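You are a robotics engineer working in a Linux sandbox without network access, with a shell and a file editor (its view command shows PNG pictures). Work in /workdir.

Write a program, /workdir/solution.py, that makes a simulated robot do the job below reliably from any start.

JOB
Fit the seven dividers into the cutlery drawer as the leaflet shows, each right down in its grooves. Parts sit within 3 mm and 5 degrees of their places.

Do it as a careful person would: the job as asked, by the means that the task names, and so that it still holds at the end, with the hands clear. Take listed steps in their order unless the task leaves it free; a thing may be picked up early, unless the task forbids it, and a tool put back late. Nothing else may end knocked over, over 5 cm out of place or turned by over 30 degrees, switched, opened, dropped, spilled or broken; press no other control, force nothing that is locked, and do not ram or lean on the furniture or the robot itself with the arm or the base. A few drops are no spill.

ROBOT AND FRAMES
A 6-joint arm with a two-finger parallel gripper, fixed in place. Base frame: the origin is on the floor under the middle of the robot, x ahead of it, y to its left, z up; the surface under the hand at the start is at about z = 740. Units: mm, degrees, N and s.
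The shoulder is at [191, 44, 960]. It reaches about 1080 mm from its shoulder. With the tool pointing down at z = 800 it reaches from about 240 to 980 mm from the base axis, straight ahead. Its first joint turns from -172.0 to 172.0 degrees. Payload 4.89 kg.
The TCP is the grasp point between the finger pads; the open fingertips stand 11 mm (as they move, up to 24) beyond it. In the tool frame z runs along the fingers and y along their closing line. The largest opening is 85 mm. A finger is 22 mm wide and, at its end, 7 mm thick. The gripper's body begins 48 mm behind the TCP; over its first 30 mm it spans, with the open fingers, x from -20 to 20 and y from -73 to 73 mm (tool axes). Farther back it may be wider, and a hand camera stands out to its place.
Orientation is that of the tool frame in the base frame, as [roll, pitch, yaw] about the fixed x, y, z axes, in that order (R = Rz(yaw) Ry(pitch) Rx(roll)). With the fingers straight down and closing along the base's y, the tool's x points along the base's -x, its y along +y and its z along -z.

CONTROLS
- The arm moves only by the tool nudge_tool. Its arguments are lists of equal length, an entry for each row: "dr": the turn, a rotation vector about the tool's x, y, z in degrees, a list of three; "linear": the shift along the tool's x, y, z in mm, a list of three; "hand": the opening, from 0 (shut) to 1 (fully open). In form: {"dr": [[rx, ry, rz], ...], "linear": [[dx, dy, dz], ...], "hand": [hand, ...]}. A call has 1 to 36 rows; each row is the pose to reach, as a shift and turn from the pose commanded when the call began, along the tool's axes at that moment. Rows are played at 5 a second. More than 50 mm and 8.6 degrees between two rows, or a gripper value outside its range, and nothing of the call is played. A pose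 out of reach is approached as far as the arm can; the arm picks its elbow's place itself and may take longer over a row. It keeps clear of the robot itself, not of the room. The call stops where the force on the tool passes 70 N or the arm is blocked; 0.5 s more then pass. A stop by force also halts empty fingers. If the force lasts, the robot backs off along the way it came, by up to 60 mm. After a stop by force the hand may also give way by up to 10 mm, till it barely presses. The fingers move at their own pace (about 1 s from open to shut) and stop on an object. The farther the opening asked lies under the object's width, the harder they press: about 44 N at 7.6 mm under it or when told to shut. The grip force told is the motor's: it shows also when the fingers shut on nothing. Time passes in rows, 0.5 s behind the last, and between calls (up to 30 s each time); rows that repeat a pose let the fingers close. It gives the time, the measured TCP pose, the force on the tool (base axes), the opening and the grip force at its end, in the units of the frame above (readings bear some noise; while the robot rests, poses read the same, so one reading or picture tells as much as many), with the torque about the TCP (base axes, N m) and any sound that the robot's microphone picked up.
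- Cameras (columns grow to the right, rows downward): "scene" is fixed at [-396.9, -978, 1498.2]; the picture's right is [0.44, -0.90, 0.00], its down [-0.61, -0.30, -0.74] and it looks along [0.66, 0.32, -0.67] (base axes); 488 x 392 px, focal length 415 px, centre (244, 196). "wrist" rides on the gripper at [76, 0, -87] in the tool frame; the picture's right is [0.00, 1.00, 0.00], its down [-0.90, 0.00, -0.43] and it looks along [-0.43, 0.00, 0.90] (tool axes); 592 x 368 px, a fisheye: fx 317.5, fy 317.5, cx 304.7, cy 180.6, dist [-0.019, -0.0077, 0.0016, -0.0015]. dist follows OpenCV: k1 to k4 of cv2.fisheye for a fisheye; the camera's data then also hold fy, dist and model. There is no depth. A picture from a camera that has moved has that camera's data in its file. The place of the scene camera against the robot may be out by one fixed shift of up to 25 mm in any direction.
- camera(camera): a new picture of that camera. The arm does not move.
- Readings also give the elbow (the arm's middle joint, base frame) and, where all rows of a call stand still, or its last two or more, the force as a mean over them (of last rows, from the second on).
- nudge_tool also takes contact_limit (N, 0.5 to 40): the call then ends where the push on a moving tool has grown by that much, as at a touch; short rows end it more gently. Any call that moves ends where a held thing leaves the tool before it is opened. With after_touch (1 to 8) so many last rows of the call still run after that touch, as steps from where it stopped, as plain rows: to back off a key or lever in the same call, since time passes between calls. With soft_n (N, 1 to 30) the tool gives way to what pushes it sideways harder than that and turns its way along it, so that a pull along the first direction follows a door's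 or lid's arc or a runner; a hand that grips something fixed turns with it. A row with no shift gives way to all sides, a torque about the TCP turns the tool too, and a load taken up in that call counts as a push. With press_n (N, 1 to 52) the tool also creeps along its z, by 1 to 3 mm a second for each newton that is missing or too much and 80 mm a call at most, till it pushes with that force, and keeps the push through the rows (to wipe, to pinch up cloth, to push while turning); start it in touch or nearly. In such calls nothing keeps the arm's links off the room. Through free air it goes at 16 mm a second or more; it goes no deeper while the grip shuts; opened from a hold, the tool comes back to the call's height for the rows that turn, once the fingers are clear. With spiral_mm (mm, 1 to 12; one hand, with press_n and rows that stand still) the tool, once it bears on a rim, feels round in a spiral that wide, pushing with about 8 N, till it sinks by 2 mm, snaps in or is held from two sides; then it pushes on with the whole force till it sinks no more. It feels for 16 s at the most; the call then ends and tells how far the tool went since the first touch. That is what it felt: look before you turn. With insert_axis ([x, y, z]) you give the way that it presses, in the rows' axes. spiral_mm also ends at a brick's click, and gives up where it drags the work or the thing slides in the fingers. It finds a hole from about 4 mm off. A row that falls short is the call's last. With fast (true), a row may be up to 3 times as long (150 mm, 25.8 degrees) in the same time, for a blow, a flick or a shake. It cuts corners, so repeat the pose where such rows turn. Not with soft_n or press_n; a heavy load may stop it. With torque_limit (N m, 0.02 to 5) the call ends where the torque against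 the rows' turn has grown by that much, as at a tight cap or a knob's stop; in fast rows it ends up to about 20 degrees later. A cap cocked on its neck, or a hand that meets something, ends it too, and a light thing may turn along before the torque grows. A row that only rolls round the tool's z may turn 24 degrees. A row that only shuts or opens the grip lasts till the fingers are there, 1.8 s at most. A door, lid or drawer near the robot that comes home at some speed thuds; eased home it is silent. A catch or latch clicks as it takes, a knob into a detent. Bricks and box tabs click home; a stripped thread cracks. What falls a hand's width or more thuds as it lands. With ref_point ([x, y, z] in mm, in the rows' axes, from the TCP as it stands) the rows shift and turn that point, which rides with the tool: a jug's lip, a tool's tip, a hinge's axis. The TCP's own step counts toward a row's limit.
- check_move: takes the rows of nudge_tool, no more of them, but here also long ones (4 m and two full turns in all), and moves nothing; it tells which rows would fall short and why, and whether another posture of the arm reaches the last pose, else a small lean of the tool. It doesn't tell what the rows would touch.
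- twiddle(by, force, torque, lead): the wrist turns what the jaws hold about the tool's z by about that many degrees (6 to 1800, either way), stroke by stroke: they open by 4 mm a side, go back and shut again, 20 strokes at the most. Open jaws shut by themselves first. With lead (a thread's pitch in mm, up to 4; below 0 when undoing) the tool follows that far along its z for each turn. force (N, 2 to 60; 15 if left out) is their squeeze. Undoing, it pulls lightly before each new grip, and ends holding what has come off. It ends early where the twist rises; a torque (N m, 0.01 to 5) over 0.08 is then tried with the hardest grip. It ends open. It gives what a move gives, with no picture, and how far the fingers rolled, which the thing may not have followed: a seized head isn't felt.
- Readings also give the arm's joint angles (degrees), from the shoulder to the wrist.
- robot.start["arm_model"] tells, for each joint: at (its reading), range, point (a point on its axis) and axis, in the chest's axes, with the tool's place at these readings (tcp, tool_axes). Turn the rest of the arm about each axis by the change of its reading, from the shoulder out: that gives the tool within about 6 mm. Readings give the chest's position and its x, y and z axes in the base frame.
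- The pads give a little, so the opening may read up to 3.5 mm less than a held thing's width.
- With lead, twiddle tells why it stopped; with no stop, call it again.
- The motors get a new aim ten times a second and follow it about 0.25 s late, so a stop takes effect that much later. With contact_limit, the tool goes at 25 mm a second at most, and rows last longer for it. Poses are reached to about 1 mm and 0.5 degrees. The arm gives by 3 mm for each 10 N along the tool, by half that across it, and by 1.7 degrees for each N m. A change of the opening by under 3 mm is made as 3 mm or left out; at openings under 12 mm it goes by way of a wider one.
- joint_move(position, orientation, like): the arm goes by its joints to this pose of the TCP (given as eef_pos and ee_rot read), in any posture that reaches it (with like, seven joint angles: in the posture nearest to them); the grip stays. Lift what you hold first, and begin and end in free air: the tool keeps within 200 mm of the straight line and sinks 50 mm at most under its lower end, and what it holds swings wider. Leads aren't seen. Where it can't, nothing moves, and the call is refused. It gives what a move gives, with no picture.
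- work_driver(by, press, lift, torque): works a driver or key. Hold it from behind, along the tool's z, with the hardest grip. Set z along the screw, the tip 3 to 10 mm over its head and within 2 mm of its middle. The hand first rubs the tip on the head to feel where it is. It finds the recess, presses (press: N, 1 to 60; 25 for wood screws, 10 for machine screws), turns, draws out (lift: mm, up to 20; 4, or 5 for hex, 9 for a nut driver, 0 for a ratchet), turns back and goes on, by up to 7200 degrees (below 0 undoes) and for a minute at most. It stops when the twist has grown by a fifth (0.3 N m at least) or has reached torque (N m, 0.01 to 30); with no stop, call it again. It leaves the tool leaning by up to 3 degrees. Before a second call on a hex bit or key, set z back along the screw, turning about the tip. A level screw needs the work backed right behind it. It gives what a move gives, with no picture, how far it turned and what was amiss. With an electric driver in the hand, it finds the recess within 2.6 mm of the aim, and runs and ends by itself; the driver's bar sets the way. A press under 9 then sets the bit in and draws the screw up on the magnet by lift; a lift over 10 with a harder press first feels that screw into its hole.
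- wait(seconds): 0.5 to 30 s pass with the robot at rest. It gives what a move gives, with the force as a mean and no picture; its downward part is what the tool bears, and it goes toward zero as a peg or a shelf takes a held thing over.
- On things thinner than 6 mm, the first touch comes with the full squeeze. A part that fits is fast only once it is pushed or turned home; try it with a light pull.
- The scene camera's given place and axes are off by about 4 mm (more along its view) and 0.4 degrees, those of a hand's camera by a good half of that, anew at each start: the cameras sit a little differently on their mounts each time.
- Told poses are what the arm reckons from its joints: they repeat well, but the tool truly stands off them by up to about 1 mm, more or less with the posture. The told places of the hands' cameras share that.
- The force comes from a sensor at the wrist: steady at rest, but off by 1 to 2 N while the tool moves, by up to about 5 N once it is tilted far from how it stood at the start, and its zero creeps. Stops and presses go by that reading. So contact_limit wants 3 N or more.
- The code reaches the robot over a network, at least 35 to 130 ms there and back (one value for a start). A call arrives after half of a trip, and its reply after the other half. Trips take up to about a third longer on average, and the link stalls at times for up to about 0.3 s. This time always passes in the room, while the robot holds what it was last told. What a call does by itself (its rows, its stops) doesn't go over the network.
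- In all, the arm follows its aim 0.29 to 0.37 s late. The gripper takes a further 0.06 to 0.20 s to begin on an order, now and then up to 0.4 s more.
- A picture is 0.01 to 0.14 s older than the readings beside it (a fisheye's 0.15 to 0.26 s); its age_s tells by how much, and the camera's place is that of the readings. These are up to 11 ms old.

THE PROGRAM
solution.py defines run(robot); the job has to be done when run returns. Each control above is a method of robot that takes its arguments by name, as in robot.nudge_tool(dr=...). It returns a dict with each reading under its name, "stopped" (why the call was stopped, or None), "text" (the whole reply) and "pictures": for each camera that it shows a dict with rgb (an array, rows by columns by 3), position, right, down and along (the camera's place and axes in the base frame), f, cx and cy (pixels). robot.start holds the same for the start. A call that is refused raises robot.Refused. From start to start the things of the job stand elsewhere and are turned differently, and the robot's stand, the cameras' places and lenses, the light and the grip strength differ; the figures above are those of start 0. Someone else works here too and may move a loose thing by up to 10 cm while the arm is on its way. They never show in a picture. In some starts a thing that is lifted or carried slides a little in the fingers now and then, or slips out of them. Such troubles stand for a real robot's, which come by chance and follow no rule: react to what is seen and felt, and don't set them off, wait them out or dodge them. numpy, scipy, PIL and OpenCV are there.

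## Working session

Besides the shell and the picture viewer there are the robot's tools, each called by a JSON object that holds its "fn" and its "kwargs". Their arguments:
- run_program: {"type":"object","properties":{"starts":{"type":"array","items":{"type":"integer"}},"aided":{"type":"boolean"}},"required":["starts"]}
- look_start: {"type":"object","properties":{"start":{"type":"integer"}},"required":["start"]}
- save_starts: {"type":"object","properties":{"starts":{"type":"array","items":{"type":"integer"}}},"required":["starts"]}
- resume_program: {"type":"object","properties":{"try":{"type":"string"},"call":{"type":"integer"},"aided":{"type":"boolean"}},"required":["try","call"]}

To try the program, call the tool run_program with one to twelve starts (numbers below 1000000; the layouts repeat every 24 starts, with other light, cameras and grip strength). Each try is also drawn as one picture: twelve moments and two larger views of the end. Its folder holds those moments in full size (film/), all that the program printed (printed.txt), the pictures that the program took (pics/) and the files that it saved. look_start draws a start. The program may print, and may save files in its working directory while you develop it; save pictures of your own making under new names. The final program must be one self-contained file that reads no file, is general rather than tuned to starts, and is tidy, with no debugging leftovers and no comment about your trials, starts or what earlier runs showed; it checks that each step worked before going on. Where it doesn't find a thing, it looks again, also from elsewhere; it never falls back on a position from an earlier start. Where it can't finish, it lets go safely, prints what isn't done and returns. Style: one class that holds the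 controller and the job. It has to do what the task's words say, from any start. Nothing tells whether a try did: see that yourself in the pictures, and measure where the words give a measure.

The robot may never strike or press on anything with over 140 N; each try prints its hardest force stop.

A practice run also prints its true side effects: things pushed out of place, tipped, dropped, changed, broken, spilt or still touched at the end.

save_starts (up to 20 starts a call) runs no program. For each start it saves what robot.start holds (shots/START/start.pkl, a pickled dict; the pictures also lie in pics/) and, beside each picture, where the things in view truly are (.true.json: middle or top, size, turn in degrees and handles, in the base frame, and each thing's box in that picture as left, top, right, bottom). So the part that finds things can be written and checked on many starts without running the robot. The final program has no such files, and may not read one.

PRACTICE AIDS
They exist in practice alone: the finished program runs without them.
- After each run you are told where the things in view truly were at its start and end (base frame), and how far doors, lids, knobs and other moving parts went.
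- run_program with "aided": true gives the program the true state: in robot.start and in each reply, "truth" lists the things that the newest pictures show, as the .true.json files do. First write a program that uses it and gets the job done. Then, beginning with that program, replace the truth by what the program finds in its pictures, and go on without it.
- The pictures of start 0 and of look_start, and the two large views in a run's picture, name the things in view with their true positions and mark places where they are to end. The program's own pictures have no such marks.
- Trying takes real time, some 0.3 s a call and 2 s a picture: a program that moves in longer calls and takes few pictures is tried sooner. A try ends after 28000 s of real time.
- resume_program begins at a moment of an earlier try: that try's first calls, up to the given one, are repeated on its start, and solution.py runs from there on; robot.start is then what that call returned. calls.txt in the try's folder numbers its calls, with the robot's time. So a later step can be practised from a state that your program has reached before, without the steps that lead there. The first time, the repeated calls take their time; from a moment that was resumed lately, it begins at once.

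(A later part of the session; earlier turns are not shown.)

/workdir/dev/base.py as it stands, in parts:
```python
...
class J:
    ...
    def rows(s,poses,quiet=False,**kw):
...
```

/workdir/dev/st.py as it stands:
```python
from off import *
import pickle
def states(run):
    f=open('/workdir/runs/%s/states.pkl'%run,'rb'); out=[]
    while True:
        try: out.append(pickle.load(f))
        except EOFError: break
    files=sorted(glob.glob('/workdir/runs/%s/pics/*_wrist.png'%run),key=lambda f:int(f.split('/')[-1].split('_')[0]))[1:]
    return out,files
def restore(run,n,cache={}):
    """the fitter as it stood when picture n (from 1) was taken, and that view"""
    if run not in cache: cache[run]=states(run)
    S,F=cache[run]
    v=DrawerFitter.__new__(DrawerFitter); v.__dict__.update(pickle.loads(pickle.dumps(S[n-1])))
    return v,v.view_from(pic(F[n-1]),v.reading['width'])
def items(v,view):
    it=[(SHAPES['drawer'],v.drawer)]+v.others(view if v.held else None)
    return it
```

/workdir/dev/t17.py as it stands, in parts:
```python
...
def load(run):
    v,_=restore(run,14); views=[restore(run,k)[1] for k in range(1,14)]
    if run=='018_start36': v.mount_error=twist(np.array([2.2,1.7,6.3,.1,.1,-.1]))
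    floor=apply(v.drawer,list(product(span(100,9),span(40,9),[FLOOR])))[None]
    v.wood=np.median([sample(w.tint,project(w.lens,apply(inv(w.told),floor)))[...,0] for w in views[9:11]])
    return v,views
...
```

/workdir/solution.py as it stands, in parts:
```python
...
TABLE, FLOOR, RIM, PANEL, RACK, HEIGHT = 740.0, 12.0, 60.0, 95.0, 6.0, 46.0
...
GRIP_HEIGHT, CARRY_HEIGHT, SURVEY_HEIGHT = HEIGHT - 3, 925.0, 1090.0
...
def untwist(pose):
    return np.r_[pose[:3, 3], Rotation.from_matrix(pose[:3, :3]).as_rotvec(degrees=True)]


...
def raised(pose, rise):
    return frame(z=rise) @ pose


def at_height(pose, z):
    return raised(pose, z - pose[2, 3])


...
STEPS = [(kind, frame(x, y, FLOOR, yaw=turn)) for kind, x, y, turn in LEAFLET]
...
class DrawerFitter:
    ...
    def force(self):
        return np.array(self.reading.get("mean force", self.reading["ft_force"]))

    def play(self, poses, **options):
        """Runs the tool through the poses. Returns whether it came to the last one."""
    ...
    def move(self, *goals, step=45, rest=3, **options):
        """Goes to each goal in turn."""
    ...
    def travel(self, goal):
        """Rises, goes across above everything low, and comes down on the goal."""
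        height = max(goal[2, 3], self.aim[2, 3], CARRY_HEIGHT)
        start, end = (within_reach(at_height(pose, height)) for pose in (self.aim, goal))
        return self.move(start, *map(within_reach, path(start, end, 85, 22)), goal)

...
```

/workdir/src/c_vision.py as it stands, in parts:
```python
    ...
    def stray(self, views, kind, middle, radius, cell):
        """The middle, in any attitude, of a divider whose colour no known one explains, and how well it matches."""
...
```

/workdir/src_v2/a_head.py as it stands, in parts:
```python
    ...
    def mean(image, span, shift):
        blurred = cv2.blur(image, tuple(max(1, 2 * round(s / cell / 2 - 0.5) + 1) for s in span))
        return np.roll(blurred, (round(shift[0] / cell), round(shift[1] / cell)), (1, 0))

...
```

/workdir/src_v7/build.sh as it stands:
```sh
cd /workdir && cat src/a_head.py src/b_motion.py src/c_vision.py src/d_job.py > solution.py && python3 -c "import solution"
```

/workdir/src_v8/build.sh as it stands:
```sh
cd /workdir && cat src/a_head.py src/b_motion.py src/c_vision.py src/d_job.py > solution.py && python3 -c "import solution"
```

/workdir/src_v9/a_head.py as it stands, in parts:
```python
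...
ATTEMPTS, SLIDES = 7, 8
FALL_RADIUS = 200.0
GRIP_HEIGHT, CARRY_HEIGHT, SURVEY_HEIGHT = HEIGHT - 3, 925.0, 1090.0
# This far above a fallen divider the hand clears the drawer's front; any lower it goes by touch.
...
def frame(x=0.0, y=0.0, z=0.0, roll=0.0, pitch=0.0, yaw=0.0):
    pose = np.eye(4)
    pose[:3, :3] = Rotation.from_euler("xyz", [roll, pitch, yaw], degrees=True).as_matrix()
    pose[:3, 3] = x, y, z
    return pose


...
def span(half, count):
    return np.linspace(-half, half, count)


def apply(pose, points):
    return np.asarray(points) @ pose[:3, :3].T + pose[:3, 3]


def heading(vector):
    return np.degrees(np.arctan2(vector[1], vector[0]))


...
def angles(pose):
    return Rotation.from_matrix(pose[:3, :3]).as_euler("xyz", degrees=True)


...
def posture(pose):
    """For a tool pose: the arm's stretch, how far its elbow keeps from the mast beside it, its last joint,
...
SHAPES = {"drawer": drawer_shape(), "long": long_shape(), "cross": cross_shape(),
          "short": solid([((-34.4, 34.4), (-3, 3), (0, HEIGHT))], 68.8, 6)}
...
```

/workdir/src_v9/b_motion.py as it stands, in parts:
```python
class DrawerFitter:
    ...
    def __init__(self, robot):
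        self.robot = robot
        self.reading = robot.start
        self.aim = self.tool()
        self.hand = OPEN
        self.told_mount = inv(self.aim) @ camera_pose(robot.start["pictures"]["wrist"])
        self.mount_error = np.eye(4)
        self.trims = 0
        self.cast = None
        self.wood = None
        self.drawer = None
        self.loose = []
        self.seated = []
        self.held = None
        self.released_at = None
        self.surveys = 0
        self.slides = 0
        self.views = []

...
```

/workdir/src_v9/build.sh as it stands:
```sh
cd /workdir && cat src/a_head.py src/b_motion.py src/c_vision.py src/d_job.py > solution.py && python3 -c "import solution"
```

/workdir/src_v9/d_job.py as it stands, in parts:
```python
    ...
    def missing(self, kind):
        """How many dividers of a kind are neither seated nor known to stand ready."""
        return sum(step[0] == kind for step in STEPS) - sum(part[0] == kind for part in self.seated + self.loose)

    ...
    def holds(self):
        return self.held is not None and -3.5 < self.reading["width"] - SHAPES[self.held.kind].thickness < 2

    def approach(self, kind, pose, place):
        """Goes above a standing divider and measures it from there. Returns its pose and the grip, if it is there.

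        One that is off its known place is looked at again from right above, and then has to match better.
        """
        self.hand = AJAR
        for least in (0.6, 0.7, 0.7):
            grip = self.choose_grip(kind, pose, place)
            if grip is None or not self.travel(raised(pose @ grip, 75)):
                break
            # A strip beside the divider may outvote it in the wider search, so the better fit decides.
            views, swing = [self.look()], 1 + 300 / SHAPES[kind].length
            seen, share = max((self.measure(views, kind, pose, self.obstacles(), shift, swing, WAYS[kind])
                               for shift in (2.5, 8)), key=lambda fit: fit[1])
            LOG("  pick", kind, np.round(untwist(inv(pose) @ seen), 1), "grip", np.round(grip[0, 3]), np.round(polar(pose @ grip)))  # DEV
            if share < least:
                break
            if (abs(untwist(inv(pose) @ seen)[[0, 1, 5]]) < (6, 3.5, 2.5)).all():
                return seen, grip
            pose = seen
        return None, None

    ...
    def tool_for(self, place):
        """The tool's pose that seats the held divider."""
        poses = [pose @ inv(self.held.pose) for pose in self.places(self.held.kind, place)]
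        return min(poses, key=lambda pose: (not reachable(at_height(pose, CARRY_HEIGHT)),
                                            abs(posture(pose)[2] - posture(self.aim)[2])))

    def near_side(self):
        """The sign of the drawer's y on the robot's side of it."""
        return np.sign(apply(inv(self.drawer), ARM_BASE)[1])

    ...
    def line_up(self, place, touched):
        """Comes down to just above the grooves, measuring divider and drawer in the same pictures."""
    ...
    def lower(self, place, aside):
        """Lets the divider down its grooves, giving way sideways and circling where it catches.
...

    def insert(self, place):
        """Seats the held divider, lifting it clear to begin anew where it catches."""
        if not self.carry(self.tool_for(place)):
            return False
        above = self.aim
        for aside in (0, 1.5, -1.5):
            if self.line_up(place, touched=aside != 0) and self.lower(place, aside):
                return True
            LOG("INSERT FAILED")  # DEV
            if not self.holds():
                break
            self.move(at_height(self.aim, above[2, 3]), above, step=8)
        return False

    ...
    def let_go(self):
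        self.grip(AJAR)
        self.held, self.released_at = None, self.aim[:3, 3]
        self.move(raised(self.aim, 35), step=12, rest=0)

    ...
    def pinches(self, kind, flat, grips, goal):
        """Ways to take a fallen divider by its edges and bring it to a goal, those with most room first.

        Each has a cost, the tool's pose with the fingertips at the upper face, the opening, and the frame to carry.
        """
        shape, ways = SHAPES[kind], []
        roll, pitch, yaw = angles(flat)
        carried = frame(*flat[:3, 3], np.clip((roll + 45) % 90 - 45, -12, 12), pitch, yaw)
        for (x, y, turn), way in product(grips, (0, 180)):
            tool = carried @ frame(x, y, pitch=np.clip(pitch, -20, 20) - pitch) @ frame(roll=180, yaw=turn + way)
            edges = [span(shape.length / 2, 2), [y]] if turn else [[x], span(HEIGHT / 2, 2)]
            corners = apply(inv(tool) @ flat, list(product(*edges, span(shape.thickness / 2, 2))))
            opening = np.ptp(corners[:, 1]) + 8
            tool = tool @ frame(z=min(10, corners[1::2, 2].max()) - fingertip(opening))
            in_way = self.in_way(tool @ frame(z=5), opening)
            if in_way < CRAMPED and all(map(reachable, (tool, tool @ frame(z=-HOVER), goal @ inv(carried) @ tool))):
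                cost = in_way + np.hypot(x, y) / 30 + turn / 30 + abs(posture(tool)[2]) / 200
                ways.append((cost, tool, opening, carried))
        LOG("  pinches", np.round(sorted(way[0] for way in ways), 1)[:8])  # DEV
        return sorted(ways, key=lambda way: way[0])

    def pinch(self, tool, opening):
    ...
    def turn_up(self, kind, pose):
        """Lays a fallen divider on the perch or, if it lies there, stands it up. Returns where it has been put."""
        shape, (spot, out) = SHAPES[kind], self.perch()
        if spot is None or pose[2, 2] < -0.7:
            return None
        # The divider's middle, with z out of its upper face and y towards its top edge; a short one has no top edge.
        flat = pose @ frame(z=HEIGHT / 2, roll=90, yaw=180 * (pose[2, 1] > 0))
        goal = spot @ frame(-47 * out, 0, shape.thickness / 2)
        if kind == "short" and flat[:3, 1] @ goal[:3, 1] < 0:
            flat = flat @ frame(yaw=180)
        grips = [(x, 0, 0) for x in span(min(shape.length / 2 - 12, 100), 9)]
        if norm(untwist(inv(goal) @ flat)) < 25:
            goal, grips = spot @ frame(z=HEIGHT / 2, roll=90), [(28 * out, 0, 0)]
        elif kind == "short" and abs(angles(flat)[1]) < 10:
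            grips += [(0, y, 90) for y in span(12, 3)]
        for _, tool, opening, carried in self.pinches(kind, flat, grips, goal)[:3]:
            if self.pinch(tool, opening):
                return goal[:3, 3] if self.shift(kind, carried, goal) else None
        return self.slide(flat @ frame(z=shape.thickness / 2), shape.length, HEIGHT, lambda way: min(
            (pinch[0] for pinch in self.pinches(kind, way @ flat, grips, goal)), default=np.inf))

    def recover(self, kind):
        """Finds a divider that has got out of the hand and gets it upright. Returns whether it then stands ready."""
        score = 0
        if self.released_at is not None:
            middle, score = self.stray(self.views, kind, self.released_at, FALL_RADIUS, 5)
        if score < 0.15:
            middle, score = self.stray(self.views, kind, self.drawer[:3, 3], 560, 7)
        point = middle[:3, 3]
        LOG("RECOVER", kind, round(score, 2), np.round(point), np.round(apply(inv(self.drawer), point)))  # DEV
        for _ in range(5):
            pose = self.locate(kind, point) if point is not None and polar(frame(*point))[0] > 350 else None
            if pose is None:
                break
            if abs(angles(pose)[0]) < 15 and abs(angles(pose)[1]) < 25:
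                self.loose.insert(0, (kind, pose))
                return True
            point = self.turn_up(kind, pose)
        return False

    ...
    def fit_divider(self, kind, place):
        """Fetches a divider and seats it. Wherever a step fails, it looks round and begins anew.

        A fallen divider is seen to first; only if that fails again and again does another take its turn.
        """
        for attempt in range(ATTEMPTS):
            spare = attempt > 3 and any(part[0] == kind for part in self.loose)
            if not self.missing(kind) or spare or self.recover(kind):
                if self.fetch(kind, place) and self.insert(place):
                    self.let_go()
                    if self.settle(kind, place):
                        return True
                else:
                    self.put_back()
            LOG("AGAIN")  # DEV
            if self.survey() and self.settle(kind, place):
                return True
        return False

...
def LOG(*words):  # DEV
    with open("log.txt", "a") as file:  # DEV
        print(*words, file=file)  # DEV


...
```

```bash
cd /workdir; python3 - <<'E'
def rep(a,b,n=1):
    global s
    assert s.count(a)==n,(a,s.count(a))
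    s=s.replace(a,b)
p='src/d_job.py'; s=open(p).read()
rep('''        score = 0
        if self.released_at is not None:
            middle, score = self.stray(self.views, kind, self.released_at, FALL_RADIUS, 5)
        if score < 0.15:
            middle, score = self.stray(self.views, kind, self.drawer[:3, 3], 560, 7)
''','''        middle, score = self.stray(self.views, kind, self.drawer[:3, 3], 560, 7)
''')
rep("        self.held, self.released_at = None, self.aim[:3, 3]\n","        self.held = None\n",2)
rep("if not self.missing(kind) or spare or self.recover(kind):","if not self.missing(kind) or spare or (attempt > 0 and self.recover(kind)):")
rep('''        for (x, y, turn), way in product(grips, (0, 180)):
            tool = carried @ frame(x, y, pitch=np.clip(pitch, -20, 20) - pitch) @ frame(roll=180, yaw=turn + way)
''','''        for (x, y, turn), way in product(grips, (0, 180)):
            tool = carried @ frame(x, y, pitch=np.clip(pitch, -20, 20) - pitch) @ frame(roll=180, yaw=turn + way)
''')
rep('''                cost = in_way + np.hypot(x, y) / 30 + turn / 30 + abs(posture(tool)[2]) / 200
                ways.append((cost, tool, opening, carried))
        LOG("  pinches", np.round(sorted(way[0] for way in ways), 1)[:8])  # DEV
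        return sorted(ways, key=lambda way: way[0])
''','''                cost = in_way + np.hypot(x, y) / 30 + turn / 200 + abs(posture(tool)[2]) / 200
                if cost < ways.get((x, y, turn), [np.inf])[0]:
                    ways[x, y, turn] = cost, tool, opening, carried
        LOG("  pinches", np.round(sorted(way[0] for way in ways.values()), 1)[:8])  # DEV
        return sorted(ways.values(), key=lambda way: way[0])
''')
rep('''        shape, ways = SHAPES[kind], []
        roll, pitch''','''        shape, ways = SHAPES[kind], {}
        roll, pitch''')
rep("span(min(shape.length / 2 - 12, 100), 9)]",'span(min(shape.length / 2 - 12, 100), 3 if kind == "short" else 9)]')
rep("self.pinches(kind, flat, grips, goal)[:3]:","self.pinches(kind, flat, grips, goal)[:5]:")
open(p,'w').write(s)
p='src/a_head.py'; s=open(p).read()
rep("FALL_RADIUS = 200.0\n",""); rep("        self.released_at = None\n","") if "self.released_at" in s else None
open(p,'w').write(s)
p='src/b_motion.py'; s=open(p).read()
if "self.released_at" in s: rep("        self.released_at = None\n","")
open(p,'w').write(s)
E
grep -n "released_at\|FALL_RADIUS" src/*.py; sh src/build.sh
sed -n 984,991p runs/041_start3/log.txt | cut -c1-150; echo; sed -n '1,/AGAIN/p' runs/041_start5/log.txt | grep -v "  pic\|  off\|candidate\|measure" | cut -c1-130 | head -90
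```

```text
  off [-0.38  0.3   0.56  0.12 -0.19  0.24]
  pic 280
  measure drawer [0.9]
  drawer 0.9 [ 0.2 -0.2 -0.3 -0.  -0.   0. ]
  located short 0.45 [[0.81, 0.74], [0.81, 0.74], [0.81, 0.74], [0.81, 0.74]] [ 513.5 -493.3  752.2] [ -9.8   6.5 -39.1] coarse [ 517. -489.  758.] [ 
  truth [513.0, -494.0, 763.0] -125.0 14 [740.0, 786.0] in drawer frame [-228.   -8.   23.]
STOP stopped in row 19: the force on the tool passed its limit at 70 N (the readings are from after the stop); the commanded pose is now the measured 
AGAIN

calibrated [ 1.65  2.07  3.84 -0.1   0.05 -0.26] [ 385.1 -593.1  740. ] [0.9  0.92 0.93 0.9  0.95 0.94]
  refined [ 1.68  2.06  3.77 -0.11  0.04 -0.23]
===== long [ 0.   36.67] 52.5
  turn 0.08 0.75
  held 0.76 0.8 [-1.56 -0.38 -0.05  0.    0.04  0.  ] 10.1
  turn -0.18 0.76
  held 0.77 0.9 [-0.05 -0.13  0.04  0.    0.07 -0.  ] 10.1
  turn -0.25 0.8
  held 0.73 0.8 [ 0.02 -0.03 -0.09 -0.   -0.16 -0.  ] 10.1
  drawer moved [-0.58  0.6   0.19 -0.   -0.    0.12]
  turn -0.04 0.73
  held 0.76 0.8 [ 0.03 -0.01 -0.03 -0.   -0.06 -0.  ] 10.1
  drawer moved [ 0.51  0.03  0.04 -0.    0.    0.  ]
     49 0 F [ 0.5  0.2 -0.2] T [-0.03  0.01  0.  ] at [ 0.  -0.5 48.8]
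     47 0 F [-0.2 -0.3  0.3] T [ 0.06 -0.08  0.  ] at [-0.1 -0.4 47.1]
     45 0 F [-1.5 -0.5  1.1] T [ 0.08 -0.35  0.01] at [-0.1 -0.4 45.4]
     43 0 F [-1.5 -0.5  1.5] T [ 0.07 -0.32  0.01] at [-0.4 -0.1 43.1]
     43 1.0 F [-1.7  0.1  0.4] T [ 0.1  -0.12  0.03] at [-0.7 -0.2 42.9]
     41 0 F [-0.6  0.1  0.4] T [-0.01 -0.03 -0.04] at [-1.5 -0.5 41.3]
     38 0 F [-1.2 -0.2  0.8] T [ 0.   -0.26 -0.02] at [-1.7 -0.6 38.5]
     32 0 F [-1.4 -0.4  0.8] T [ 0.01 -0.25 -0.04] at [-2.  -0.5 32.3]
     26 0 F [-0.2 -0.1  1.1] T [-0.03 -0.2  -0.01] at [-2.2 -0.7 26.3]
     23 0 F [-0.7 -1.4  6.8] T [-0.05 -0.14 -0.02] at [-2.2 -0.6 26.3]
     23 1.0 F [-0.5 -1.4  6.8] T [-0.04 -0.1  -0.03] at [-2.2 -0.5 26.2]
     23 1.8 F [2.2 0.3 6.4] T [-0.1  -0.01 -0.02] at [-2.2 -0.9 26. ]
     23 2.6 F [1.3 1.9 3.1] T [ 0.13 -0.05 -0.04] at [-1.9 -0.  24. ]
     20 0 F [-1.7  0.5  9.1] T [ 0.04 -0.07 -0.03] at [-1.9 -0.  24. ]
     20 1.0 F [-0.7 -2.   9.9] T [ 0.07 -0.06 -0.04] at [-1.9  0.  23.9]
     20 1.8 F [ 2.2 -0.2  9.2] T [ 0.02  0.03 -0.05] at [-2.  -0.3 23.9]
     20 2.6 F [-0.6 -0.2  9.5] T [ 0.03  0.1  -0.04] at [-1.9 -0.1 23.8]
INSERT FAILED
  turn -0.31 0.76
  held 0.77 0.85 [-0.63  0.05 -0.08 -0.   -6.31 -0.  ] 10.1
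  drawer moved [-0.22 -0.46  0.15 -0.   -0.    0.01]
  turn -0.04 0.74
  held 0.78 0.85 [-0.1  -0.01  0.54 -0.   -0.03 -0.  ] 10.1
  drawer moved [ 0.36  0.64 -0.04 -0.   -0.    0.09]
     49 0 F [ 0.1 -0.  -0.3] T [ 0.03 -0.02 -0.  ] at [ 0.3  1.5 48.9]
     47 0 F [0.3 0.2 0.2] T [-0.03  0.01  0.01] at [ 0.2  1.5 47.1]
     45 0 F [ 0.  -0.5 -0. ] T [ 0.06 -0.01 -0.  ] at [-0.   1.9 45. ]
     43 0 F [-0.3 -0.2  1.5] T [ 0.06 -0.28  0.01] at [ 0.5  1.6 42.8]
     43 1.0 F [ 0.2 -0.9  0.1] T [ 0.11 -0.02 -0.02] at [ 0.4  1.4 42.7]
     41 0 F [ 0.3 -0.9  1.8] T [ 0.12 -0.15 -0.02] at [ 0.7  1.4 41.4]
     41 1.0 F [ 0.2 -0.4 -0.1] T [ 0.06  0.02 -0.  ] at [ 0.3  0.9 41.5]
     38 0 F [ 0.5 -0.4  1.8] T [ 0.04 -0.22 -0.02] at [ 0.3  1.  38. ]
     38 1.0 F [ 0.2 -0.1  0.2] T [ 0.03 -0.02 -0.01] at [-0.1  1.1 37.6]
     32 0 F [-0.2 -0.7  1.4] T [ 0.11 -0.15 -0.03] at [ 0.6  1.2 32.4]
     26 0 F [ 1.5 -1.   3.1] T [ 0.11 -0.24 -0.01] at [ 1.3  1.1 26.9]
     26 1.0 F [3.2 0.4 1.4] T [ 0.08 -0.06 -0.08] at [ 1.5  1.1 26.1]
     23 0 F [ 0.7 -1.5  4.8] T [ 0.08 -0.09 -0.05] at [ 1.6  1.2 24.4]
     23 1.0 F [ 0.6 -0.5  4.6] T [ 0.06 -0.01 -0.01] at [ 1.8  0.8 24.5]
     23 1.8 F [0.4 1.4 4.7] T [ 0.09 -0.    0.01] at [ 1.5  0.9 24.5]
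     23 2.6 F [-0.3  0.8  4. ] T [ 0.08 -0.01 -0.08] at [ 1.3  1.3 24.4]
     20 0 F [-1.7  0.7 10. ] T [ 0.08 -0.01 -0.09] at [ 1.3  1.2 24.4]
     20 1.0 F [-0.4 -2.1 10.2] T [ 0.04  0.08 -0.11] at [ 1.4  1.2 24.3]
     20 1.8 F [ 2.4 -0.5 10. ] T [ 0.11  0.14 -0.09] at [ 1.3  1.1 24.3]
     20 2.6 F [2.2 1.3 9.2] T [ 0.18  0.11 -0.03] at [ 2.7  1.7 24.2]
INSERT FAILED
  turn 0.08 0.83
  held 0.84 0.92 [-0.45 -0.04 -0.04 -0.   -4.81  0.  ] 10.1
  drawer moved [-0.28 -0.25  0.08 -0.   -0.   -0.06]
  turn -0.02 0.77
  held 0.78 0.77 [-0.04 -0.03 -0.06 -0.   -0.05  0.  ] 10.1
  drawer moved [ 0.17  0.16 -0.07 -0.   -0.    0.01]
     49 0 F [-0.8 -0.2 -0.8] T [ 0.04 -0.05  0.01] at [-0.2 -1.3 48.8]
     47 0 F [-0.4  0.  -0.6] T [ 0.01 -0.    0.01] at [ 0.1 -2.2 47. ]
     45 0 F [-0.4  0.3  0.1] T [0.01 0.01 0.02] at [ 0.5 -2.2 44.5]
     43 0 F [0.3 0.2 0.3] T [0.01 0.06 0.01] at [ 0.2 -2.  43.3]
     41 0 F [ 0.1 -0.1  0.2] T [0.03 0.05 0.01] at [ 0.  -2.1 40.7]
     38 0 F [-0.5 -0.3 -0.3] T [ 0.08 -0.03 -0.  ] at [ 0.4 -1.8 38.1]
     32 0 F [-1.  -0.2  1.2] T [ 0.04 -0.2  -0.01] at [ 0.4 -1.8 31.9]
     26 0 F [-0.2  0.2  2.7] T [-0.05 -0.34  0.02] at [ 1.1 -1.7 26.8]
     26 1.0 F [ 3.6 -0.1  1.5] T [-0.06 -0.19  0.03] at [ 1.2 -1.6 26.1]
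     23 0 F [ 0.9 -0.1  2.2] T [ 0.01 -0.2   0.01] at [ 1.5 -2.  23.5]
     20 0 F [-1.1 -1.7 10. ] T [-0.06 -0.07  0.02] at [ 1.5 -2.  23.5]
     20 1.0 F [ 1.3 -0.1  9.7] T [-0.06 -0.04  0.  ] at [ 1.5 -1.9 23.5]
     20 1.8 F [ 1.5 -0.6  9.4] T [-0.01  0.08 -0.02] at [ 1.4 -2.  23.4]
     20 2.6 F [0.7 2.1 6.7] T [0.11 0.03 0.04] at [ 1.5 -1.  23.1]
     14 0 F [-3.7 -1.3 20.2] T [-0.1   0.1   0.03] at [ 1.5 -0.9 23. ]
     14 1.0 F [-1.3 -0.2 19.8] T [-0.04  0.15  0.05] at [ 1.5 -0.8 23. ]
     14 1.8 F [-0.5 -0.3 19.6] T [-0.02  0.13 -0.  ] at [ 1.5 -0.9 22.8]
     14 2.6 F [-0.  -0.8 19.3] T [-0.03  0.26 -0.  ] at [ 1.3 -1.  22.6]
INSERT FAILED
PUT BACK
STOP stopped in row 15: the force on the tool changed by as much as was asked; the commanded pose now lies on the row's line, as f
AGAIN
```

```bash
cd /workdir; cat > dev/lng.py <<'E'
import glob,re,sys,numpy as np
num=lambda s:[float(x) for x in re.findall(r'-?\d+\.?\d*(?:e[-+]\d+)?',s)]
R=[]
for d in sorted(sum([glob.glob('runs/%s_*'%r) for r in sys.argv[1:]],[])):
    try: L=open(d+'/log.txt').read().split('\n')
    except: continue
    kind=None; rows=[]; k=0; step=0
    for l in L:
        if l.startswith('====='): kind=l.split()[1]; k=0; step+=1
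        if kind!='long': continue
        if l.startswith('     ') and ' F ' in l: rows.append(num(l))
        if rows and (l.startswith('  seated') or l.startswith('INSERT FAILED')):
            r=np.array(rows); rows=[]; ok=l.startswith('  seated')
            R.append((d[5:],step,k,ok,r)); k+=1
first=[x for x in R if x[2]==0]
print(len(first),'first tries; failed',sum(not x[3] for x in first),'; retries',len(R)-len(first),'failed',sum(not x[3] for x in R if x[2]))
def sig(r):
    t=r[:,6]-r[0,6]; c=np.where((abs(t)>0.15)&(r[:,1]==0)&(r[:,0]>25))[0]
    return None if not len(c) else r[c[0]]
touch=[(x,sig(x[4])) for x in first]
print('free',sum(s is None for _,s in touch),'+x end',sum(s is not None and s[6]<0 for _,s in touch),'-x end',sum(s is not None and s[6]>0 for _,s in touch))
for x in R:
    s=sig(x[4]); r=x[4]
    if not x[3] or x[2] or (s is not None):
        t=r[(r[:,1]==0)&(r[:,0]>25),6]
        print(x[0][-7:],x[1],x[2],'ok  ' if x[3] else 'FAIL','' if s is None else 'r%d F%s Tz%.2f at%s'%(s[0],s[2:5],s[7],s[8:10]),'Ty',' '.join('%d'%round(100*v) for v in t),'end',r[-1,8:10])
E
python3 dev/lng.py 033 035 036 037 041 | sed 's/  \+/ /g'
```

```text
66 first tries; failed 4 ; retries 13 failed 9
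free 19 +x end 24 -x end 23
tart150 1 0 ok r45 F[-0.1 1.6 1.6] Tz0.02 at[-0.2 0.2] Ty 0 5 17 3 4 8 1 5 end [-0.7 0.6]
tart150 2 0 ok r45 F[-0.1 0.5 1.3] Tz0.01 at[-0.3 0.2] Ty 9 6 26 10 -1 10 9 4 end [-0.4 0.7]
tart151 1 0 ok r45 F[-2. -0.2 1.9] Tz0.02 at[0.1 0. ] Ty -5 -8 -25 -8 -6 -8 -6 -7 end [-0.6 0.3]
tart151 2 0 ok r45 F[-2.2 -0.4 1.7] Tz0.01 at[-0.3 -0.2] Ty -3 -8 -36 -9 -11 -9 -6 -5 end [-1.3 0. ]
tart152 1 0 ok r45 F[-1.3 -0.5 3.6] Tz-0.01 at[-0. 0.4] Ty 13 -1 -4 31 5 3 1 9 end [ 0.9 -0.4]
tart152 2 0 ok r41 F[ 1.7 -0.2 2.5] Tz-0.02 at[ 0.1 -0. ] Ty 6 0 5 20 41 0 6 -6 end [ 0.7 -0.5]
tart153 1 0 ok r45 F[ 1.5 -0.7 1.6] Tz-0.00 at[-0.2 0.1] Ty -8 6 21 9 18 -3 6 -6 end [ 1.9 -0.5]
tart153 2 0 ok r45 F[0.4 0.4 1.7] Tz-0.00 at[ 0.6 -0.5] Ty 8 7 23 9 11 1 7 1 end [ 0.9 -0.3]
tart154 1 0 ok r43 F[-1.4 -0.1 2.6] Tz0.02 at[ 0.4 -0. ] Ty -17 -15 -25 -47 -13 -18 -10 -11 end [-0.3 -0.4]
tart155 1 0 FAIL r47 F[0.1 0.1 1.1] Tz0.03 at[-0.1 -0.1] Ty -2 -31 -30 -35 -37 -32 -31 -26 end [2. 1.1]
tart155 1 1 FAIL r41 F[ 0.1 -0.1 1.9] Tz0.02 at[1.3 1. ] Ty -9 1 1 -11 -35 -34 -24 -30 end [2.9 0.1]
tart155 1 2 FAIL r32 F[ 0.4 -0.2 2.9] Tz0.01 at[ 0.2 -1.9] Ty -11 -7 -7 0 -12 -19 -30 -34 end [ 2.5 -0.9]
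tart155 1 3 ok r45 F[-0.6 1.1 2.5] Tz-0.06 at[-0.1 0.6] Ty 7 0 -19 -20 -1 -21 9 15 end [-2.1 -0.8]
tart155 2 0 ok r45 F[-1.3 -0.4 2.1] Tz-0.02 at[0.4 0.3] Ty 12 7 -18 -31 -15 -9 9 11 end [-1.6 -0.6]
tart156 1 0 ok r45 F[-1.1 0.8 1.4] Tz-0.04 at[ 0.2 -0.1] Ty -8 -8 -25 -10 -17 -6 -8 -11 end [-0.7 -0.2]
tart157 1 0 ok r45 F[-1.9 -0.6 1. ] Tz-0.01 at[-0.3 0.3] Ty -3 -4 -22 -21 -4 -10 -9 -4 end [-2.1 0.3]
tart158 1 0 ok r45 F[-1. -0.2 1.6] Tz0.01 at[-0. 0.1] Ty -3 -6 -30 -31 4 2 -3 -13 end [-1.9 0.8]
tart158 2 0 ok r45 F[-1.6 -0.3 1.6] Tz0.01 at[0.5 0.1] Ty -6 4 -35 -5 0 8 -1 -1 end [-1.7 0.1]
tart159 2 0 ok r43 F[ 1.5 -0.4 2.6] Tz-0.05 at[-0.4 -0.5] Ty -3 0 -8 25 1 1 -1 3 end [ 0.8 -0.5]
tart160 1 0 ok r43 F[-0.6 -0.5 0.5] Tz0.01 at[ 1.1 -0.7] Ty 0 13 9 -23 -31 -3 0 0 end [-0.3 -0.9]
tart161 1 0 ok r45 F[0.3 0.9 0.6] Tz0.03 at[-0.3 0.2] Ty -2 2 21 22 4 4 0 4 end [-0.2 1.7]
tart162 1 0 ok r45 F[ 0.1 -0.6 1.9] Tz-0.13 at[ 0.1 -0.2] Ty 4 -11 -30 -3 -5 0 -6 0 end [-0.3 -0.7]
tart162 2 0 ok r41 F[ 1.8 -0.1 2. ] Tz-0.06 at[-0.5 -0.8] Ty -1 3 3 12 39 -2 3 0 end [ 0.4 -0.7]
tart163 1 0 ok r45 F[-0.1 0.9 1.3] Tz-0.00 at[-0.4 0.2] Ty -2 2 18 -2 -1 -1 -4 2 end [-0.2 0.7]
tart163 2 0 ok r43 F[-0.9 2.1 1.8] Tz-0.02 at[-0. 0.4] Ty -4 -5 0 15 -4 2 -2 0 end [-0.6 0.9]
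tart164 1 0 ok r45 F[ 1.1 -1.8 1.5] Tz-0.04 at[-0.3 -0.6] Ty 6 6 -17 -6 10 1 3 11 end [-0.1 -0.6]
tart164 2 0 ok r47 F[-1.5 -0.4 2.2] Tz-0.07 at[1.4 0.2] Ty -4 -35 -11 -1 8 9 1 8 end [ 0.3 -0.7]
tart165 1 0 ok r45 F[-1.5 -0.4 1.7] Tz0.02 at[ 0.5 -0. ] Ty -4 -3 -31 -4 -7 -4 -1 -5 end [-0.4 0.4]
tart166 1 0 ok r45 F[-2.2 -0.2 1.7] Tz0.03 at[-0.1 0.5] Ty -13 -15 -32 -11 -12 -15 -4 -1 end [-1. 0.5]
tart167 1 0 ok r45 F[ 1.2 -0.5 1.4] Tz0.04 at[ 0.4 -0. ] Ty 4 0 20 -5 -3 -7 -1 -2 end [ 1. -0.1]
tart167 2 0 ok r45 F[ 0.5 -1. 1.7] Tz-0.00 at[0.4 0. ] Ty -5 -10 11 -1 -7 -8 -2 -1 end [ 0.8 -0.2]
tart168 1 0 ok r45 F[-0.4 -1.1 2.4] Tz0.00 at[ 0.5 -0.4] Ty 13 9 -20 56 12 14 8 10 end [ 0.1 -1. ]
tart169 1 0 FAIL r45 F[-1.6 0.1 3.7] Tz-0.02 at[-0.7 -0.1] Ty 3 1 -14 16 22 17 27 22 end [ 0.9 -0.4]
tart169 1 1 FAIL r43 F[ 0. -0.2 0.9] Tz-0.00 at[-1. 1.7] Ty 9 6 3 27 31 20 33 24 end [-1.9 1.7]
tart169 1 2 FAIL r45 F[-1.7 -0.1 2.3] Tz-0.07 at[-0. -1.9] Ty 11 3 -7 34 29 32 35 37 end [ 0.2 -0.8]
tart169 1 3 ok Ty 6 -9 -1 1 -1 2 6 2 end [ 0.2 -1.3]
tart170 1 0 ok r43 F[1.3 0.2 1.6] Tz-0.00 at[-0. 0.2] Ty -13 -5 -3 23 16 -3 2 -14 end [1.1 0.3]
tart170 2 0 ok r43 F[ 1.2 -0.3 2. ] Tz0.03 at[ 0.4 -0.1] Ty -9 -2 4 12 -5 12 -17 -9 end [1.5 0.2]
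tart171 1 0 ok r45 F[ 0.9 -0.3 2.1] Tz-0.00 at[-0.2 0.3] Ty 2 11 31 6 5 -3 1 -1 end [0. 0.4]
tart171 2 0 ok r43 F[2.3 0.9 2.2] Tz0.03 at[0.3 0.1] Ty 6 0 20 28 3 5 3 4 end [1.1 0.3]
start12 1 0 ok r47 F[-0.8 -0.2 0.5] Tz0.04 at[0. 0.2] Ty 2 -15 -25 -1 4 -6 -4 -3 end [-0.6 0.4]
start12 2 0 ok r38 F[-0.9 -0.3 1.6] Tz0.02 at[0.2 0.3] Ty -1 -5 -5 -4 -9 -28 -5 -1 end [-0.3 0.2]
start23 1 0 ok r45 F[-0. -0.8 0.2] Tz-0.05 at[0. 0.] Ty -8 -3 7 2 -3 6 -4 -5 end [ 0. -0.6]
start23 2 0 ok r43 F[ 0.4 -0.4 0.9] Tz0.03 at[0.1 0.2] Ty -5 3 -2 34 44 1 6 1 end [0.6 0.1]
_start8 1 0 ok r43 F[ 0.6 -0.4 1.1] Tz-0.04 at[0.4 0.4] Ty 3 3 -2 23 37 11 11 3 end [1.4 0.3]
start23 2 0 ok r45 F[ 0.3 -0.8 1. ] Tz0.05 at[ 0.3 -0. ] Ty -3 0 14 36 5 -4 2 -14 end [ 0.4 -0.1]
_start8 1 0 ok r43 F[ 1.4 -0.4 1.9] Tz0.02 at[-0. -0.1] Ty -1 0 9 39 7 6 3 7 end [1. 0.4]
_start8 2 0 ok r45 F[0.7 0.3 1.5] Tz-0.01 at[-0.4 0.9] Ty 2 6 25 30 40 3 4 6 end [1.1 0.4]
start12 1 0 ok r45 F[-1.8 -0.3 1.7] Tz0.01 at[-0.4 0.2] Ty -1 -1 -21 1 -4 2 -1 -1 end [-0.7 -0. ]
start12 2 0 ok r45 F[-1.6 0.7 2.3] Tz-0.04 at[ 0.3 -0.5] Ty -6 -5 -24 -6 -6 -7 -8 -7 end [-0.8 0.1]
start19 1 0 ok r45 F[ 0.3 -1.4 1.4] Tz-0.02 at[ 0.5 -0. ] Ty 0 -5 -21 -3 5 4 -4 0 end [ 0.3 -0.9]
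_start5 1 0 FAIL r45 F[-1.5 -0.5 1.1] Tz0.01 at[-0.1 -0.4] Ty 1 -8 -35 -32 -3 -26 -25 -20 end [-1.9 -0.1]
_start5 1 1 FAIL r43 F[-0.3 -0.2 1.5] Tz0.01 at[0.5 1.6] Ty -2 1 -1 -28 -15 -22 -15 -24 end [2.7 1.7]
_start5 1 2 FAIL r32 F[-1. -0.2 1.2] Tz-0.01 at[ 0.4 -1.8] Ty -5 0 1 6 5 -3 -20 -34 end [ 1.3 -1. ]
_start5 1 3 FAIL r45 F[-0.6 -0.1 2.3] Tz0.02 at[0.1 0.4] Ty -1 -6 -19 -18 -24 -16 -18 -26 end [-1.6 0.1]
_start5 1 4 FAIL r41 F[-1. -0.3 1. ] Tz0.02 at[-0. 1.4] Ty 2 -3 -3 -12 -25 -19 -20 -28 end [1.6 2.8]
_start5 1 5 FAIL r32 F[-0.4 0.1 1.8] Tz0.02 at[-0. -2.7] Ty 2 12 8 13 -10 -13 -26 -18 end [ 1.6 -1.8]
_start5 1 6 ok r41 F[-2.2 0.5 1.4] Tz-0.02 at[-1. -0.] Ty -9 -6 -21 -14 -29 -2 -6 5 end [-1.7 0.1]
_start5 2 0 FAIL r41 F[-0.1 2.1 1.5] Tz0.07 at[ 0.8 -0.6] Ty 2 2 10 9 27 29 23 20 end [1.2 0.4]
_start5 2 1 ok r43 F[ 1.3 -0.1 -0.1] Tz-0.00 at[-1.2 1.4] Ty -6 -2 3 16 -13 -7 7 -11 end [-0.5 0.2]
```

```bash
cd /workdir/dev; cat > t53.py <<'E'
from st import *
import re
run=sys.argv[1]; S,F=states(run)
L=open('/workdir/runs/%s/log.txt'%run).read().split('\n'); n=0
for i,l in enumerate(L):
    if l.startswith('  pic '): n+=1
    if l.startswith('===== cross'): break
    if l.startswith('     49 0 '):
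        a,b=S[n-1],S[n]
        tr=a['truth']; dr=[t for t in tr if 'drawer' in t['name']][0]
        t=max((t for t in tr if t['name'].startswith('long')),key=lambda t:t['centre'][2])
        tool=frame(*a['reading']['eef_pos'],*a['reading']['ee_rot'])
        held=(b['held'] or a['held']).pose; est=tool@held
        D=frame(*dr['centre'][:2],740,yaw=heading(a['drawer'][:,0])); 
        rel=apply(inv(D),t['centre']); e=apply(inv(b['drawer'])@est,[0,0,23])
        print(n,'true rel',np.round(rel,1),'tilt',t['tilt'],'zspan',t['foot_top_z'],'| est',np.round(e,1),np.round(angles(inv(b['drawer'])@est),2),'tool',np.round(angles(inv(b['drawer'])@tool),1),'grip',np.round(inv(held)[:3,3],1))
E
python3 t53.py 041_start5; python3 - <<'E'
import pickle
f=open('/workdir/runs/041_start5/states.pkl','rb')
for _ in range(18): s=pickle.load(f)
for t in s['truth'][:3]: print(t)
E
```

```text
18 true rel [29.  37.1 90. ] tilt 0 zspan [807.0, 854.0] | est [-0.3 36.7 90.3] [ 0.2  -0.02 -0.03] tool [179.8  -0.1 180. ] grip [11.   0.  42.5]
20 true rel [29.  37.1 92. ] tilt 1 zspan [805.0, 858.0] | est [-0.2 35.8 91.4] [ 0.2  -0.06 -0.15] tool [179.8  -6.4 179.9] grip [13.6  0.  41.9]
22 true rel [29.  37.1 92. ] tilt 3 zspan [800.0, 864.0] | est [-0.3 36.6 91. ] [-0.    0.04 -0.08] tool [-180.   -11.3  179.9] grip [15.4  0.  41.7]
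48 true rel [28.3 37.9 91. ] tilt 0 zspan [807.0, 854.0] | est [ 0.  37.1 90.6] [0.1  0.04 0.13] tool [ 179.9   -0.2 -179.9] grip [12.3  0.2 42.7]
50 true rel [29.  37.1 86. ] tilt 1 zspan [798.0, 854.0] | est [ 0.  36.6 85.4] [0.1  0.03 0.1 ] tool [ 179.9   -6.5 -179.9] grip [15.1  0.2 47.5]
52 true rel [29.  37.1 91. ] tilt 1 zspan [804.0, 858.0] | est [-0.1 36.9 90.8] [-0.1  -0.1   0.03] tool [-179.9  -12.6 -180. ] grip [16.7  0.2 45.2]
78 true rel [29. 37. 91.] tilt 0 zspan [808.0, 854.0] | est [-0.  36.7 91. ] [-0.1  -0.22 -0.08] tool [-179.9    0.   179.9] grip [12.1  0.1 42.7]
121 true rel [ 25.8 -37.1  86. ] tilt 2 zspan [795.0, 856.0] | est [  0.8 -36.4  86.4] [ 0.   -3.78 -0.05] tool [180.   -1.5  -0. ] grip [ 9.7 -0.  50.7]
123 true rel [ 27.2 -37.2  91. ] tilt 3 zspan [799.0, 863.0] | est [  0.4 -36.8  91.4] [-0.2   0.35  0.1 ] tool [179.8  -7.9   0.1] grip [ 6.7  0.1 50.6]
{'name': 'cutlery drawer', 'centre': [403.0, -572.0, 787.0], 'size': [456.0, 256.0, 95.0], 'yaw': -130.0, 'tilt': 0, 'foot_top_z': [740.0, 835.0], 'handles': [[544.0, -404.0, 800.0]]}
{'name': 'long divider', 'centre': [413.0, -618.0, 830.0], 'size': [385.0, 10.0, 46.0], 'yaw': -130.0, 'tilt': 0, 'foot_top_z': [807.0, 854.0]}
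{'name': 'long divider', 'centre': [186.0, -836.0, 769.0], 'size': [385.0, 10.0, 46.0], 'yaw': -48.0, 'tilt': 0, 'foot_top_z': [746.0, 792.0]}
```

```bash
cd /workdir; cat dev/relower.py; python3 - <<'E'
import pickle
f=open('/workdir/runs/041_start5/states.pkl','rb')
for _ in range(18): s=pickle.load(f)
print({k:v for k,v in s['reading'].items() if k!='text'}); print(s['reading']['text'][:600])
E
for r in 041_start5 035_start169; do grep camera runs/$r/calls.txt | awk '{print NR, $1, $2}' | sed -n '18p'; grep -n "  pic 18\|  pic 19\|  49 0" runs/$r/log.txt | head -3 | cut -c1-40; done
python3 - <<'E'
import glob,re,numpy as np
num=lambda s:[float(x) for x in re.findall(r'-?\d+\.?\d*(?:e[-+]\d+)?',s)]
# scatter of free-air readings: differences between the rows at 49 and at 14 of free insertions
D=[]
for d in glob.glob('/workdir/runs/03[35]_*'):
    rows=[];kind=None
    for l in open(d+'/log.txt'):
        if l.startswith('====='): kind=l.split()[1]
        if l.startswith('     ') and ' F ' in l: rows.append(num(l))
        if l.startswith('  seated') and rows:
            r=np.array(rows); rows=[]
            if kind=='short' and len(r)==11 and abs(r[:,2:5]).max()<1.2: D.append(r[:,2:8]-r[:,2:8].mean(0))
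print(len(D),np.vstack(D).std(0))
E
```

```text
def run(robot):  # DEV
    import pickle
    f = open("/workdir/runs/%s/states.pkl" % RUN, "rb")
    for _ in range(PIC):
        state = pickle.load(f)
    v = DrawerFitter.__new__(DrawerFitter)
    v.__dict__.update(state)
    v.robot, v.reading, v.views = robot, dict(state["reading"], **robot.start), []
    kind, place = STEPS[len(v.seated)]
    above, touched = v.aim, False
    h = v.held.pose
    R = Rotation.align_vectors([[0, np.sign(h[1, 1]), 0]], [h[:3, 1]])[0].as_matrix()
    h[:3, :3] = R @ h[:3, :3]
    global OVAL
    for (dx, dy, dyaw), OVAL in product(ERRORS, OVALS):
        LOG("===== error", dx, dy, dyaw, "oval", OVAL)
        for aside in (0, 1.5, -1.5):
            if not v.line_up(place, touched):
                LOG("LINE UP FAILED")
                return
            true = v.drawer
            v.drawer = true @ place @ frame(dx, dy, yaw=dyaw) @ inv(place)
            ok = v.lower(place, aside)
            LOG("OK" if ok else "NO")
            v.drawer, touched = true, True
            if not v.holds():
                return
            v.move(at_height(v.aim, above[2, 3]), above, step=8)
            if ok:
                break
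{'stopped': None, 'clock': 88.5, 'eef_pos': [407.0, -625.0, 850.0], 'ee_rot': [179.8, -0.1, 50.2], 'ft_force': [0.1, 0.4, 0.1], 'mean force': [0.16, 0.31, -0.2], 'ft_torque': [-0.07, 0.03, 0.01], 'width': 10.1, 'grasp_force': 29.6, 'joint angles': [-71.8, 38.5, 0.0, 82.2, 120.8, 89.8, 58.0], 'elbow': [149.0, -249.0, 1292.1], "joints allow a turn about the tool's z of": [110.0, -230.0], 'chest position': [0.2, -0.0, 959.9], 'chest axes': [[1.0, 0.0, 0.0], [0.0, 1.0, 0.0], [0.0, 0.0, 1.0]], 'truth': [{'name': 'cutlery drawer', 'centre': [403.0, -572.0, 787.0], 'size': [456.0, 256.0, 95.0], 'yaw': -130.0, 'tilt': 0, 'foot_top_z': [740.0, 835.0], 'handles': [[544.0, -404.0, 800.0]]}, {'name': 'long divider', 'centre': [413.0, -618.0, 830.0], 'size': [385.0, 10.0, 46.0], 'yaw': -130.0, 'tilt': 0, 'foot_top_z': [807.0, 854.0]}, {'name': 'long divider', 'centre': [186.0, -836.0, 769.0], 'size': [385.0, 10.0, 46.0], 'yaw': -48.0, 'tilt': 0, 'foot_top_z': [746.0, 792.0]}, {'name': 'cross divider', 'centre': [102.0, -889.0, 769.0], 'size': [6.0, 214.0, 46.0], 'yaw': -137.0, 'tilt': 0, 'foot_top_z': [746.0, 792.0]}, {'name': 'short divider', 'centre': [702.0, -334.0, 769.0], 'size': [6.0, 69.0, 46.0], 'yaw': -146.0, 'tilt': 0, 'foot_top_z': [746.0, 792.0]}, {'name': 'short divider', 'centre': [763.0, -426.0, 769.0], 'size': [6.0, 69.0, 46.0], 'yaw': -146.0, 'tilt': 0, 'foot_top_z': [746.0, 792.0]}, {'name': 'short divider', 'centre': [657.0, -364.0, 769.0], 'size': [6.0, 69.0, 46.0], 'yaw': -146.0, 'tilt': 0, 'foot_top_z': [746.0, 792.0]}, {'name': 'short divider', 'centre': [718.0, -456.0, 769.0], 'size': [6.0, 69.0, 46.0], 'yaw': -146.0, 'tilt': 0, 'foot_top_z': [746.0, 792.0]}, {'name': 'leaflet', 'centre': [599.0, -830.0, 873.0], 'size': [420.0, 193.0, 265.0], 'yaw': -132.0, 'tilt':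 0, 'foot_top_z': [740.0, 1005.0]}, {'name': 'divider rack', 'centre': [204.0, -819.0, 749.0], 'size': [84.0, 300.0, 18.0], 'yaw': -138.0, 'tilt': 0, 'foot_top_z': [740.0, 758.0]}, {'name': 'divider rack', 'centre': [710.0, -395.0, 749.0], 'size': [90.0, 190.0, 18.0], 'yaw': -146.0, 'tilt': 0, 'foot_top_z': [740.0, 758.0]}, {'name': 'divider rack', 'centre': [102.0, -889.0, 749.0], 'size': [60.0, 170.0, 18.0], 'yaw': -137.0, 'tilt': 0, 'foot_top_z': [740.0, 758.0]}]}
clock: 88.5
eef_pos: [407.0, -625.0, 850.0]
ee_rot: [179.8, -0.1, 50.2]
ft_force: [0.1, 0.4, 0.1]
mean force: [0.16, 0.31, -0.2]
ft_torque: [-0.07, 0.03, 0.01]
width: 10.1
grasp_force: 29.6
joint angles: [-71.8, 38.5, 0.0, 82.2, 120.8, 89.8, 58.0]
elbow: [149.0, -249.0, 1292.1]
joints allow a turn about the tool's z of: [110.0, -230.0]
chest position: [0.2, -0.0, 959.9]
chest axes: [[1.0, 0.0, 0.0], [0.0, 1.0, 0.0], [0.0, 0.0, 1.0]]
18 41 88.5
66:  pic 18
71:     49 0 F [ 0.5  0.2 -0.2] T [-0.03
90:  pic 19
18 44 95.6
66:  pic 18
71:     49 0 F [ 0.1 -0.  -0.2] T [ 0.05
93:  pic 19
36 [0.18826939 0.20658356 0.19526065 0.03576785 0.03451288 0.00829606]
```

```bash
cd /workdir; python3 - <<'E'
def rep(a,b,n=1):
    global s
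    assert s.count(a)==n,(a,s.count(a))
    s=s.replace(a,b)
p='src/d_job.py'; s=open(p).read()
rep('''            if grip is None or not self.travel(raised(pose @ grip, 75)):
''','''            if grip is None or not self.travel(raised(pose @ grip, 75 + max(0, TABLE + RACK - pose[2, 3]))):
''')
rep('''    def insert(self, place):''','''    def level(self):
        """Presses the held divider on the drawer's rim, which turns it back if it has swung in the fingers."""
        rim, height = self.tool_for(frame(5, 111 * self.near_side(), RIM)), self.aim[2, 3]
        if self.move(at_height(rim, height), raised(rim, 35), step=20):
            self.move(raised(rim, -6), step=3, contact_limit=6)
        LOG("  levelled", np.round(untwist(inv(rim) @ self.tool()), 1), self.force())  # DEV
        self.move(at_height(rim, height), step=8)

    def insert(self, place):''')
open(p,'w').write(s)
E
cat > dev/rig.py <<'E'


class Rig(DrawerFitter):
    def wrench(self):
        return np.r_[self.force(), self.reading["ft_torque"]]

    def lower2(self, place, aside, gain, away):
        seat, stuck, tares = self.tool_for(place), 0, []
        along, across = (seat @ self.held.pose)[:3, :2].T
        shift = aside * across
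        for rise in (54, 52.5, 51):
            if not self.move(frame(*shift) @ raised(seat, rise), step=3, rest=4):
                return False
            tares.append(self.wrench())
        tare = np.mean(tares, 0)
        shift[:2] += np.round(((self.aim - self.tool()) @ self.held.pose)[:2, 3])
        for rise in (49, 47, 45, 43, 41, 38, 35, 32, 29, 26, 23, 20, 14):
            for radius in (0, 1.0, 1.8, 2.6):
                pose = frame(*shift) @ raised(seat, rise)
                circle = [frame(radius * np.cos(a), radius * np.sin(a)) @ pose for a in np.arange(9) * np.pi / 4]
                if not (self.play(circle + [pose] * 4) if radius else self.move(pose, step=3, rest=4)):
                    return False
                push, torque = np.split(self.wrench() - tare, 2)
                swing = torque @ across
                LOG("    ", rise, radius, "F", np.round(self.drawer[:3, :3].T @ push, 1), "T", np.round(self.drawer[:3, :3].T @ torque, 2), "at", np.round((inv(self.drawer) @ self.tool() @ self.held.pose)[:3, 3] - place[:3, 3], 1))  # DEV
                caught = push[2] > (1.2 if rise > 35 else 2.5) or abs(swing) > 0.14
                if caught or norm(push[:2]) > 0.9:
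                    shift[:2] += np.clip((gain if caught else 0.3) * push[:2], -0.8, 0.8)
                if abs(swing) > 0.14 and not radius:
                    shift += away * np.sign(swing) * along
                if not caught:
                    break
            stuck = stuck + 1 if caught else 0
            if stuck > 2 or push[2] > 8:
                return False
        return True


def run(robot):  # DEV
    import pickle
    RUN, PIC = min(CASES, key=lambda c: abs(robot.start["clock"] - c[2]))[:2]
    f = open("/workdir/runs/%s/states.pkl" % RUN, "rb")
    for _ in range(PIC):
        state = pickle.load(f)
    v = Rig.__new__(Rig)
    v.__dict__.update(state)
    v.robot, v.reading, v.views = robot, dict(state["reading"], **robot.start), []
    kind, place = STEPS[len(v.seated)]
    above = at_height(v.aim, CARRY_HEIGHT)
    v.move(above)
    touched = False
    for (dx, dy, dyaw), variant in product(ERRORS, VARIANTS):
        if not v.line_up(place, touched):
            LOG("LINE UP FAILED")
            return
        LOG("===== error", dx, dy, dyaw, "variant", variant)
        true = v.drawer
        v.drawer = true @ place @ frame(dx, dy, yaw=dyaw) @ inv(place)
        ok = v.lower(place, 0) if variant is None else v.lower2(place, 0, *variant)
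        LOG("OK" if ok else "NO")
        v.drawer, touched = true, True
        if not v.holds():
            return
        v.move(at_height(v.aim, above[2, 3]), above, step=8)
        v.level()
        v.move(above)


CASES = [("041_start5", 18, 88.5), ("035_start169", 18, 95.6)]
ERRORS = [(0, 0, 0), (1.5, 0, 0), (-2, 0, 0), (-4, 0, 0), (0, 1.5, 0), (0, -1.5, 0), (0, 0, 0.35), (0, 0, -0.35), (-1.5, 2.3, 0), (-1.5, -2.3, 0)]
VARIANTS = [None, (0.3, 0.5), (0.7, 0.5)]
E
cat > dev/rigsum.py <<'E'
import sys,re,glob,pickle,numpy as np
for d in sorted(glob.glob('/workdir/runs/%s_*'%sys.argv[1])):
    res={}; key=None
    for l in open(d+'/log.txt'):
        if l.startswith('===== error'): e,_,var=l[12:].strip().partition(' variant '); n=0
        if l.startswith('     ') and ' F ' in l: n+=1
        if l[:2] in ('OK','NO'): res.setdefault(e,[]).append('%s%d'%(l[:2],n))
        if 'LINE UP' in l: print(l)
    print(d.split('/')[-1]); [print('  %-14s'%e,*r) for e,r in res.items()]
    f=open(d+'/states.pkl','rb'); sp=[]
    while True:
        try: s=pickle.load(f)
        except EOFError: break
        if s['truth']:
            t=max((t for t in s['truth'] if t['name'].startswith('long')),key=lambda t:t['centre'][2]); sp.append(int(np.ptp(t['foot_top_z'])))
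    print('  z span',sp[1::2])
E
sh src/build.sh; cat dev/rig.py >> solution.py; python3 -c "import solution"
```

```text
(no output)
```

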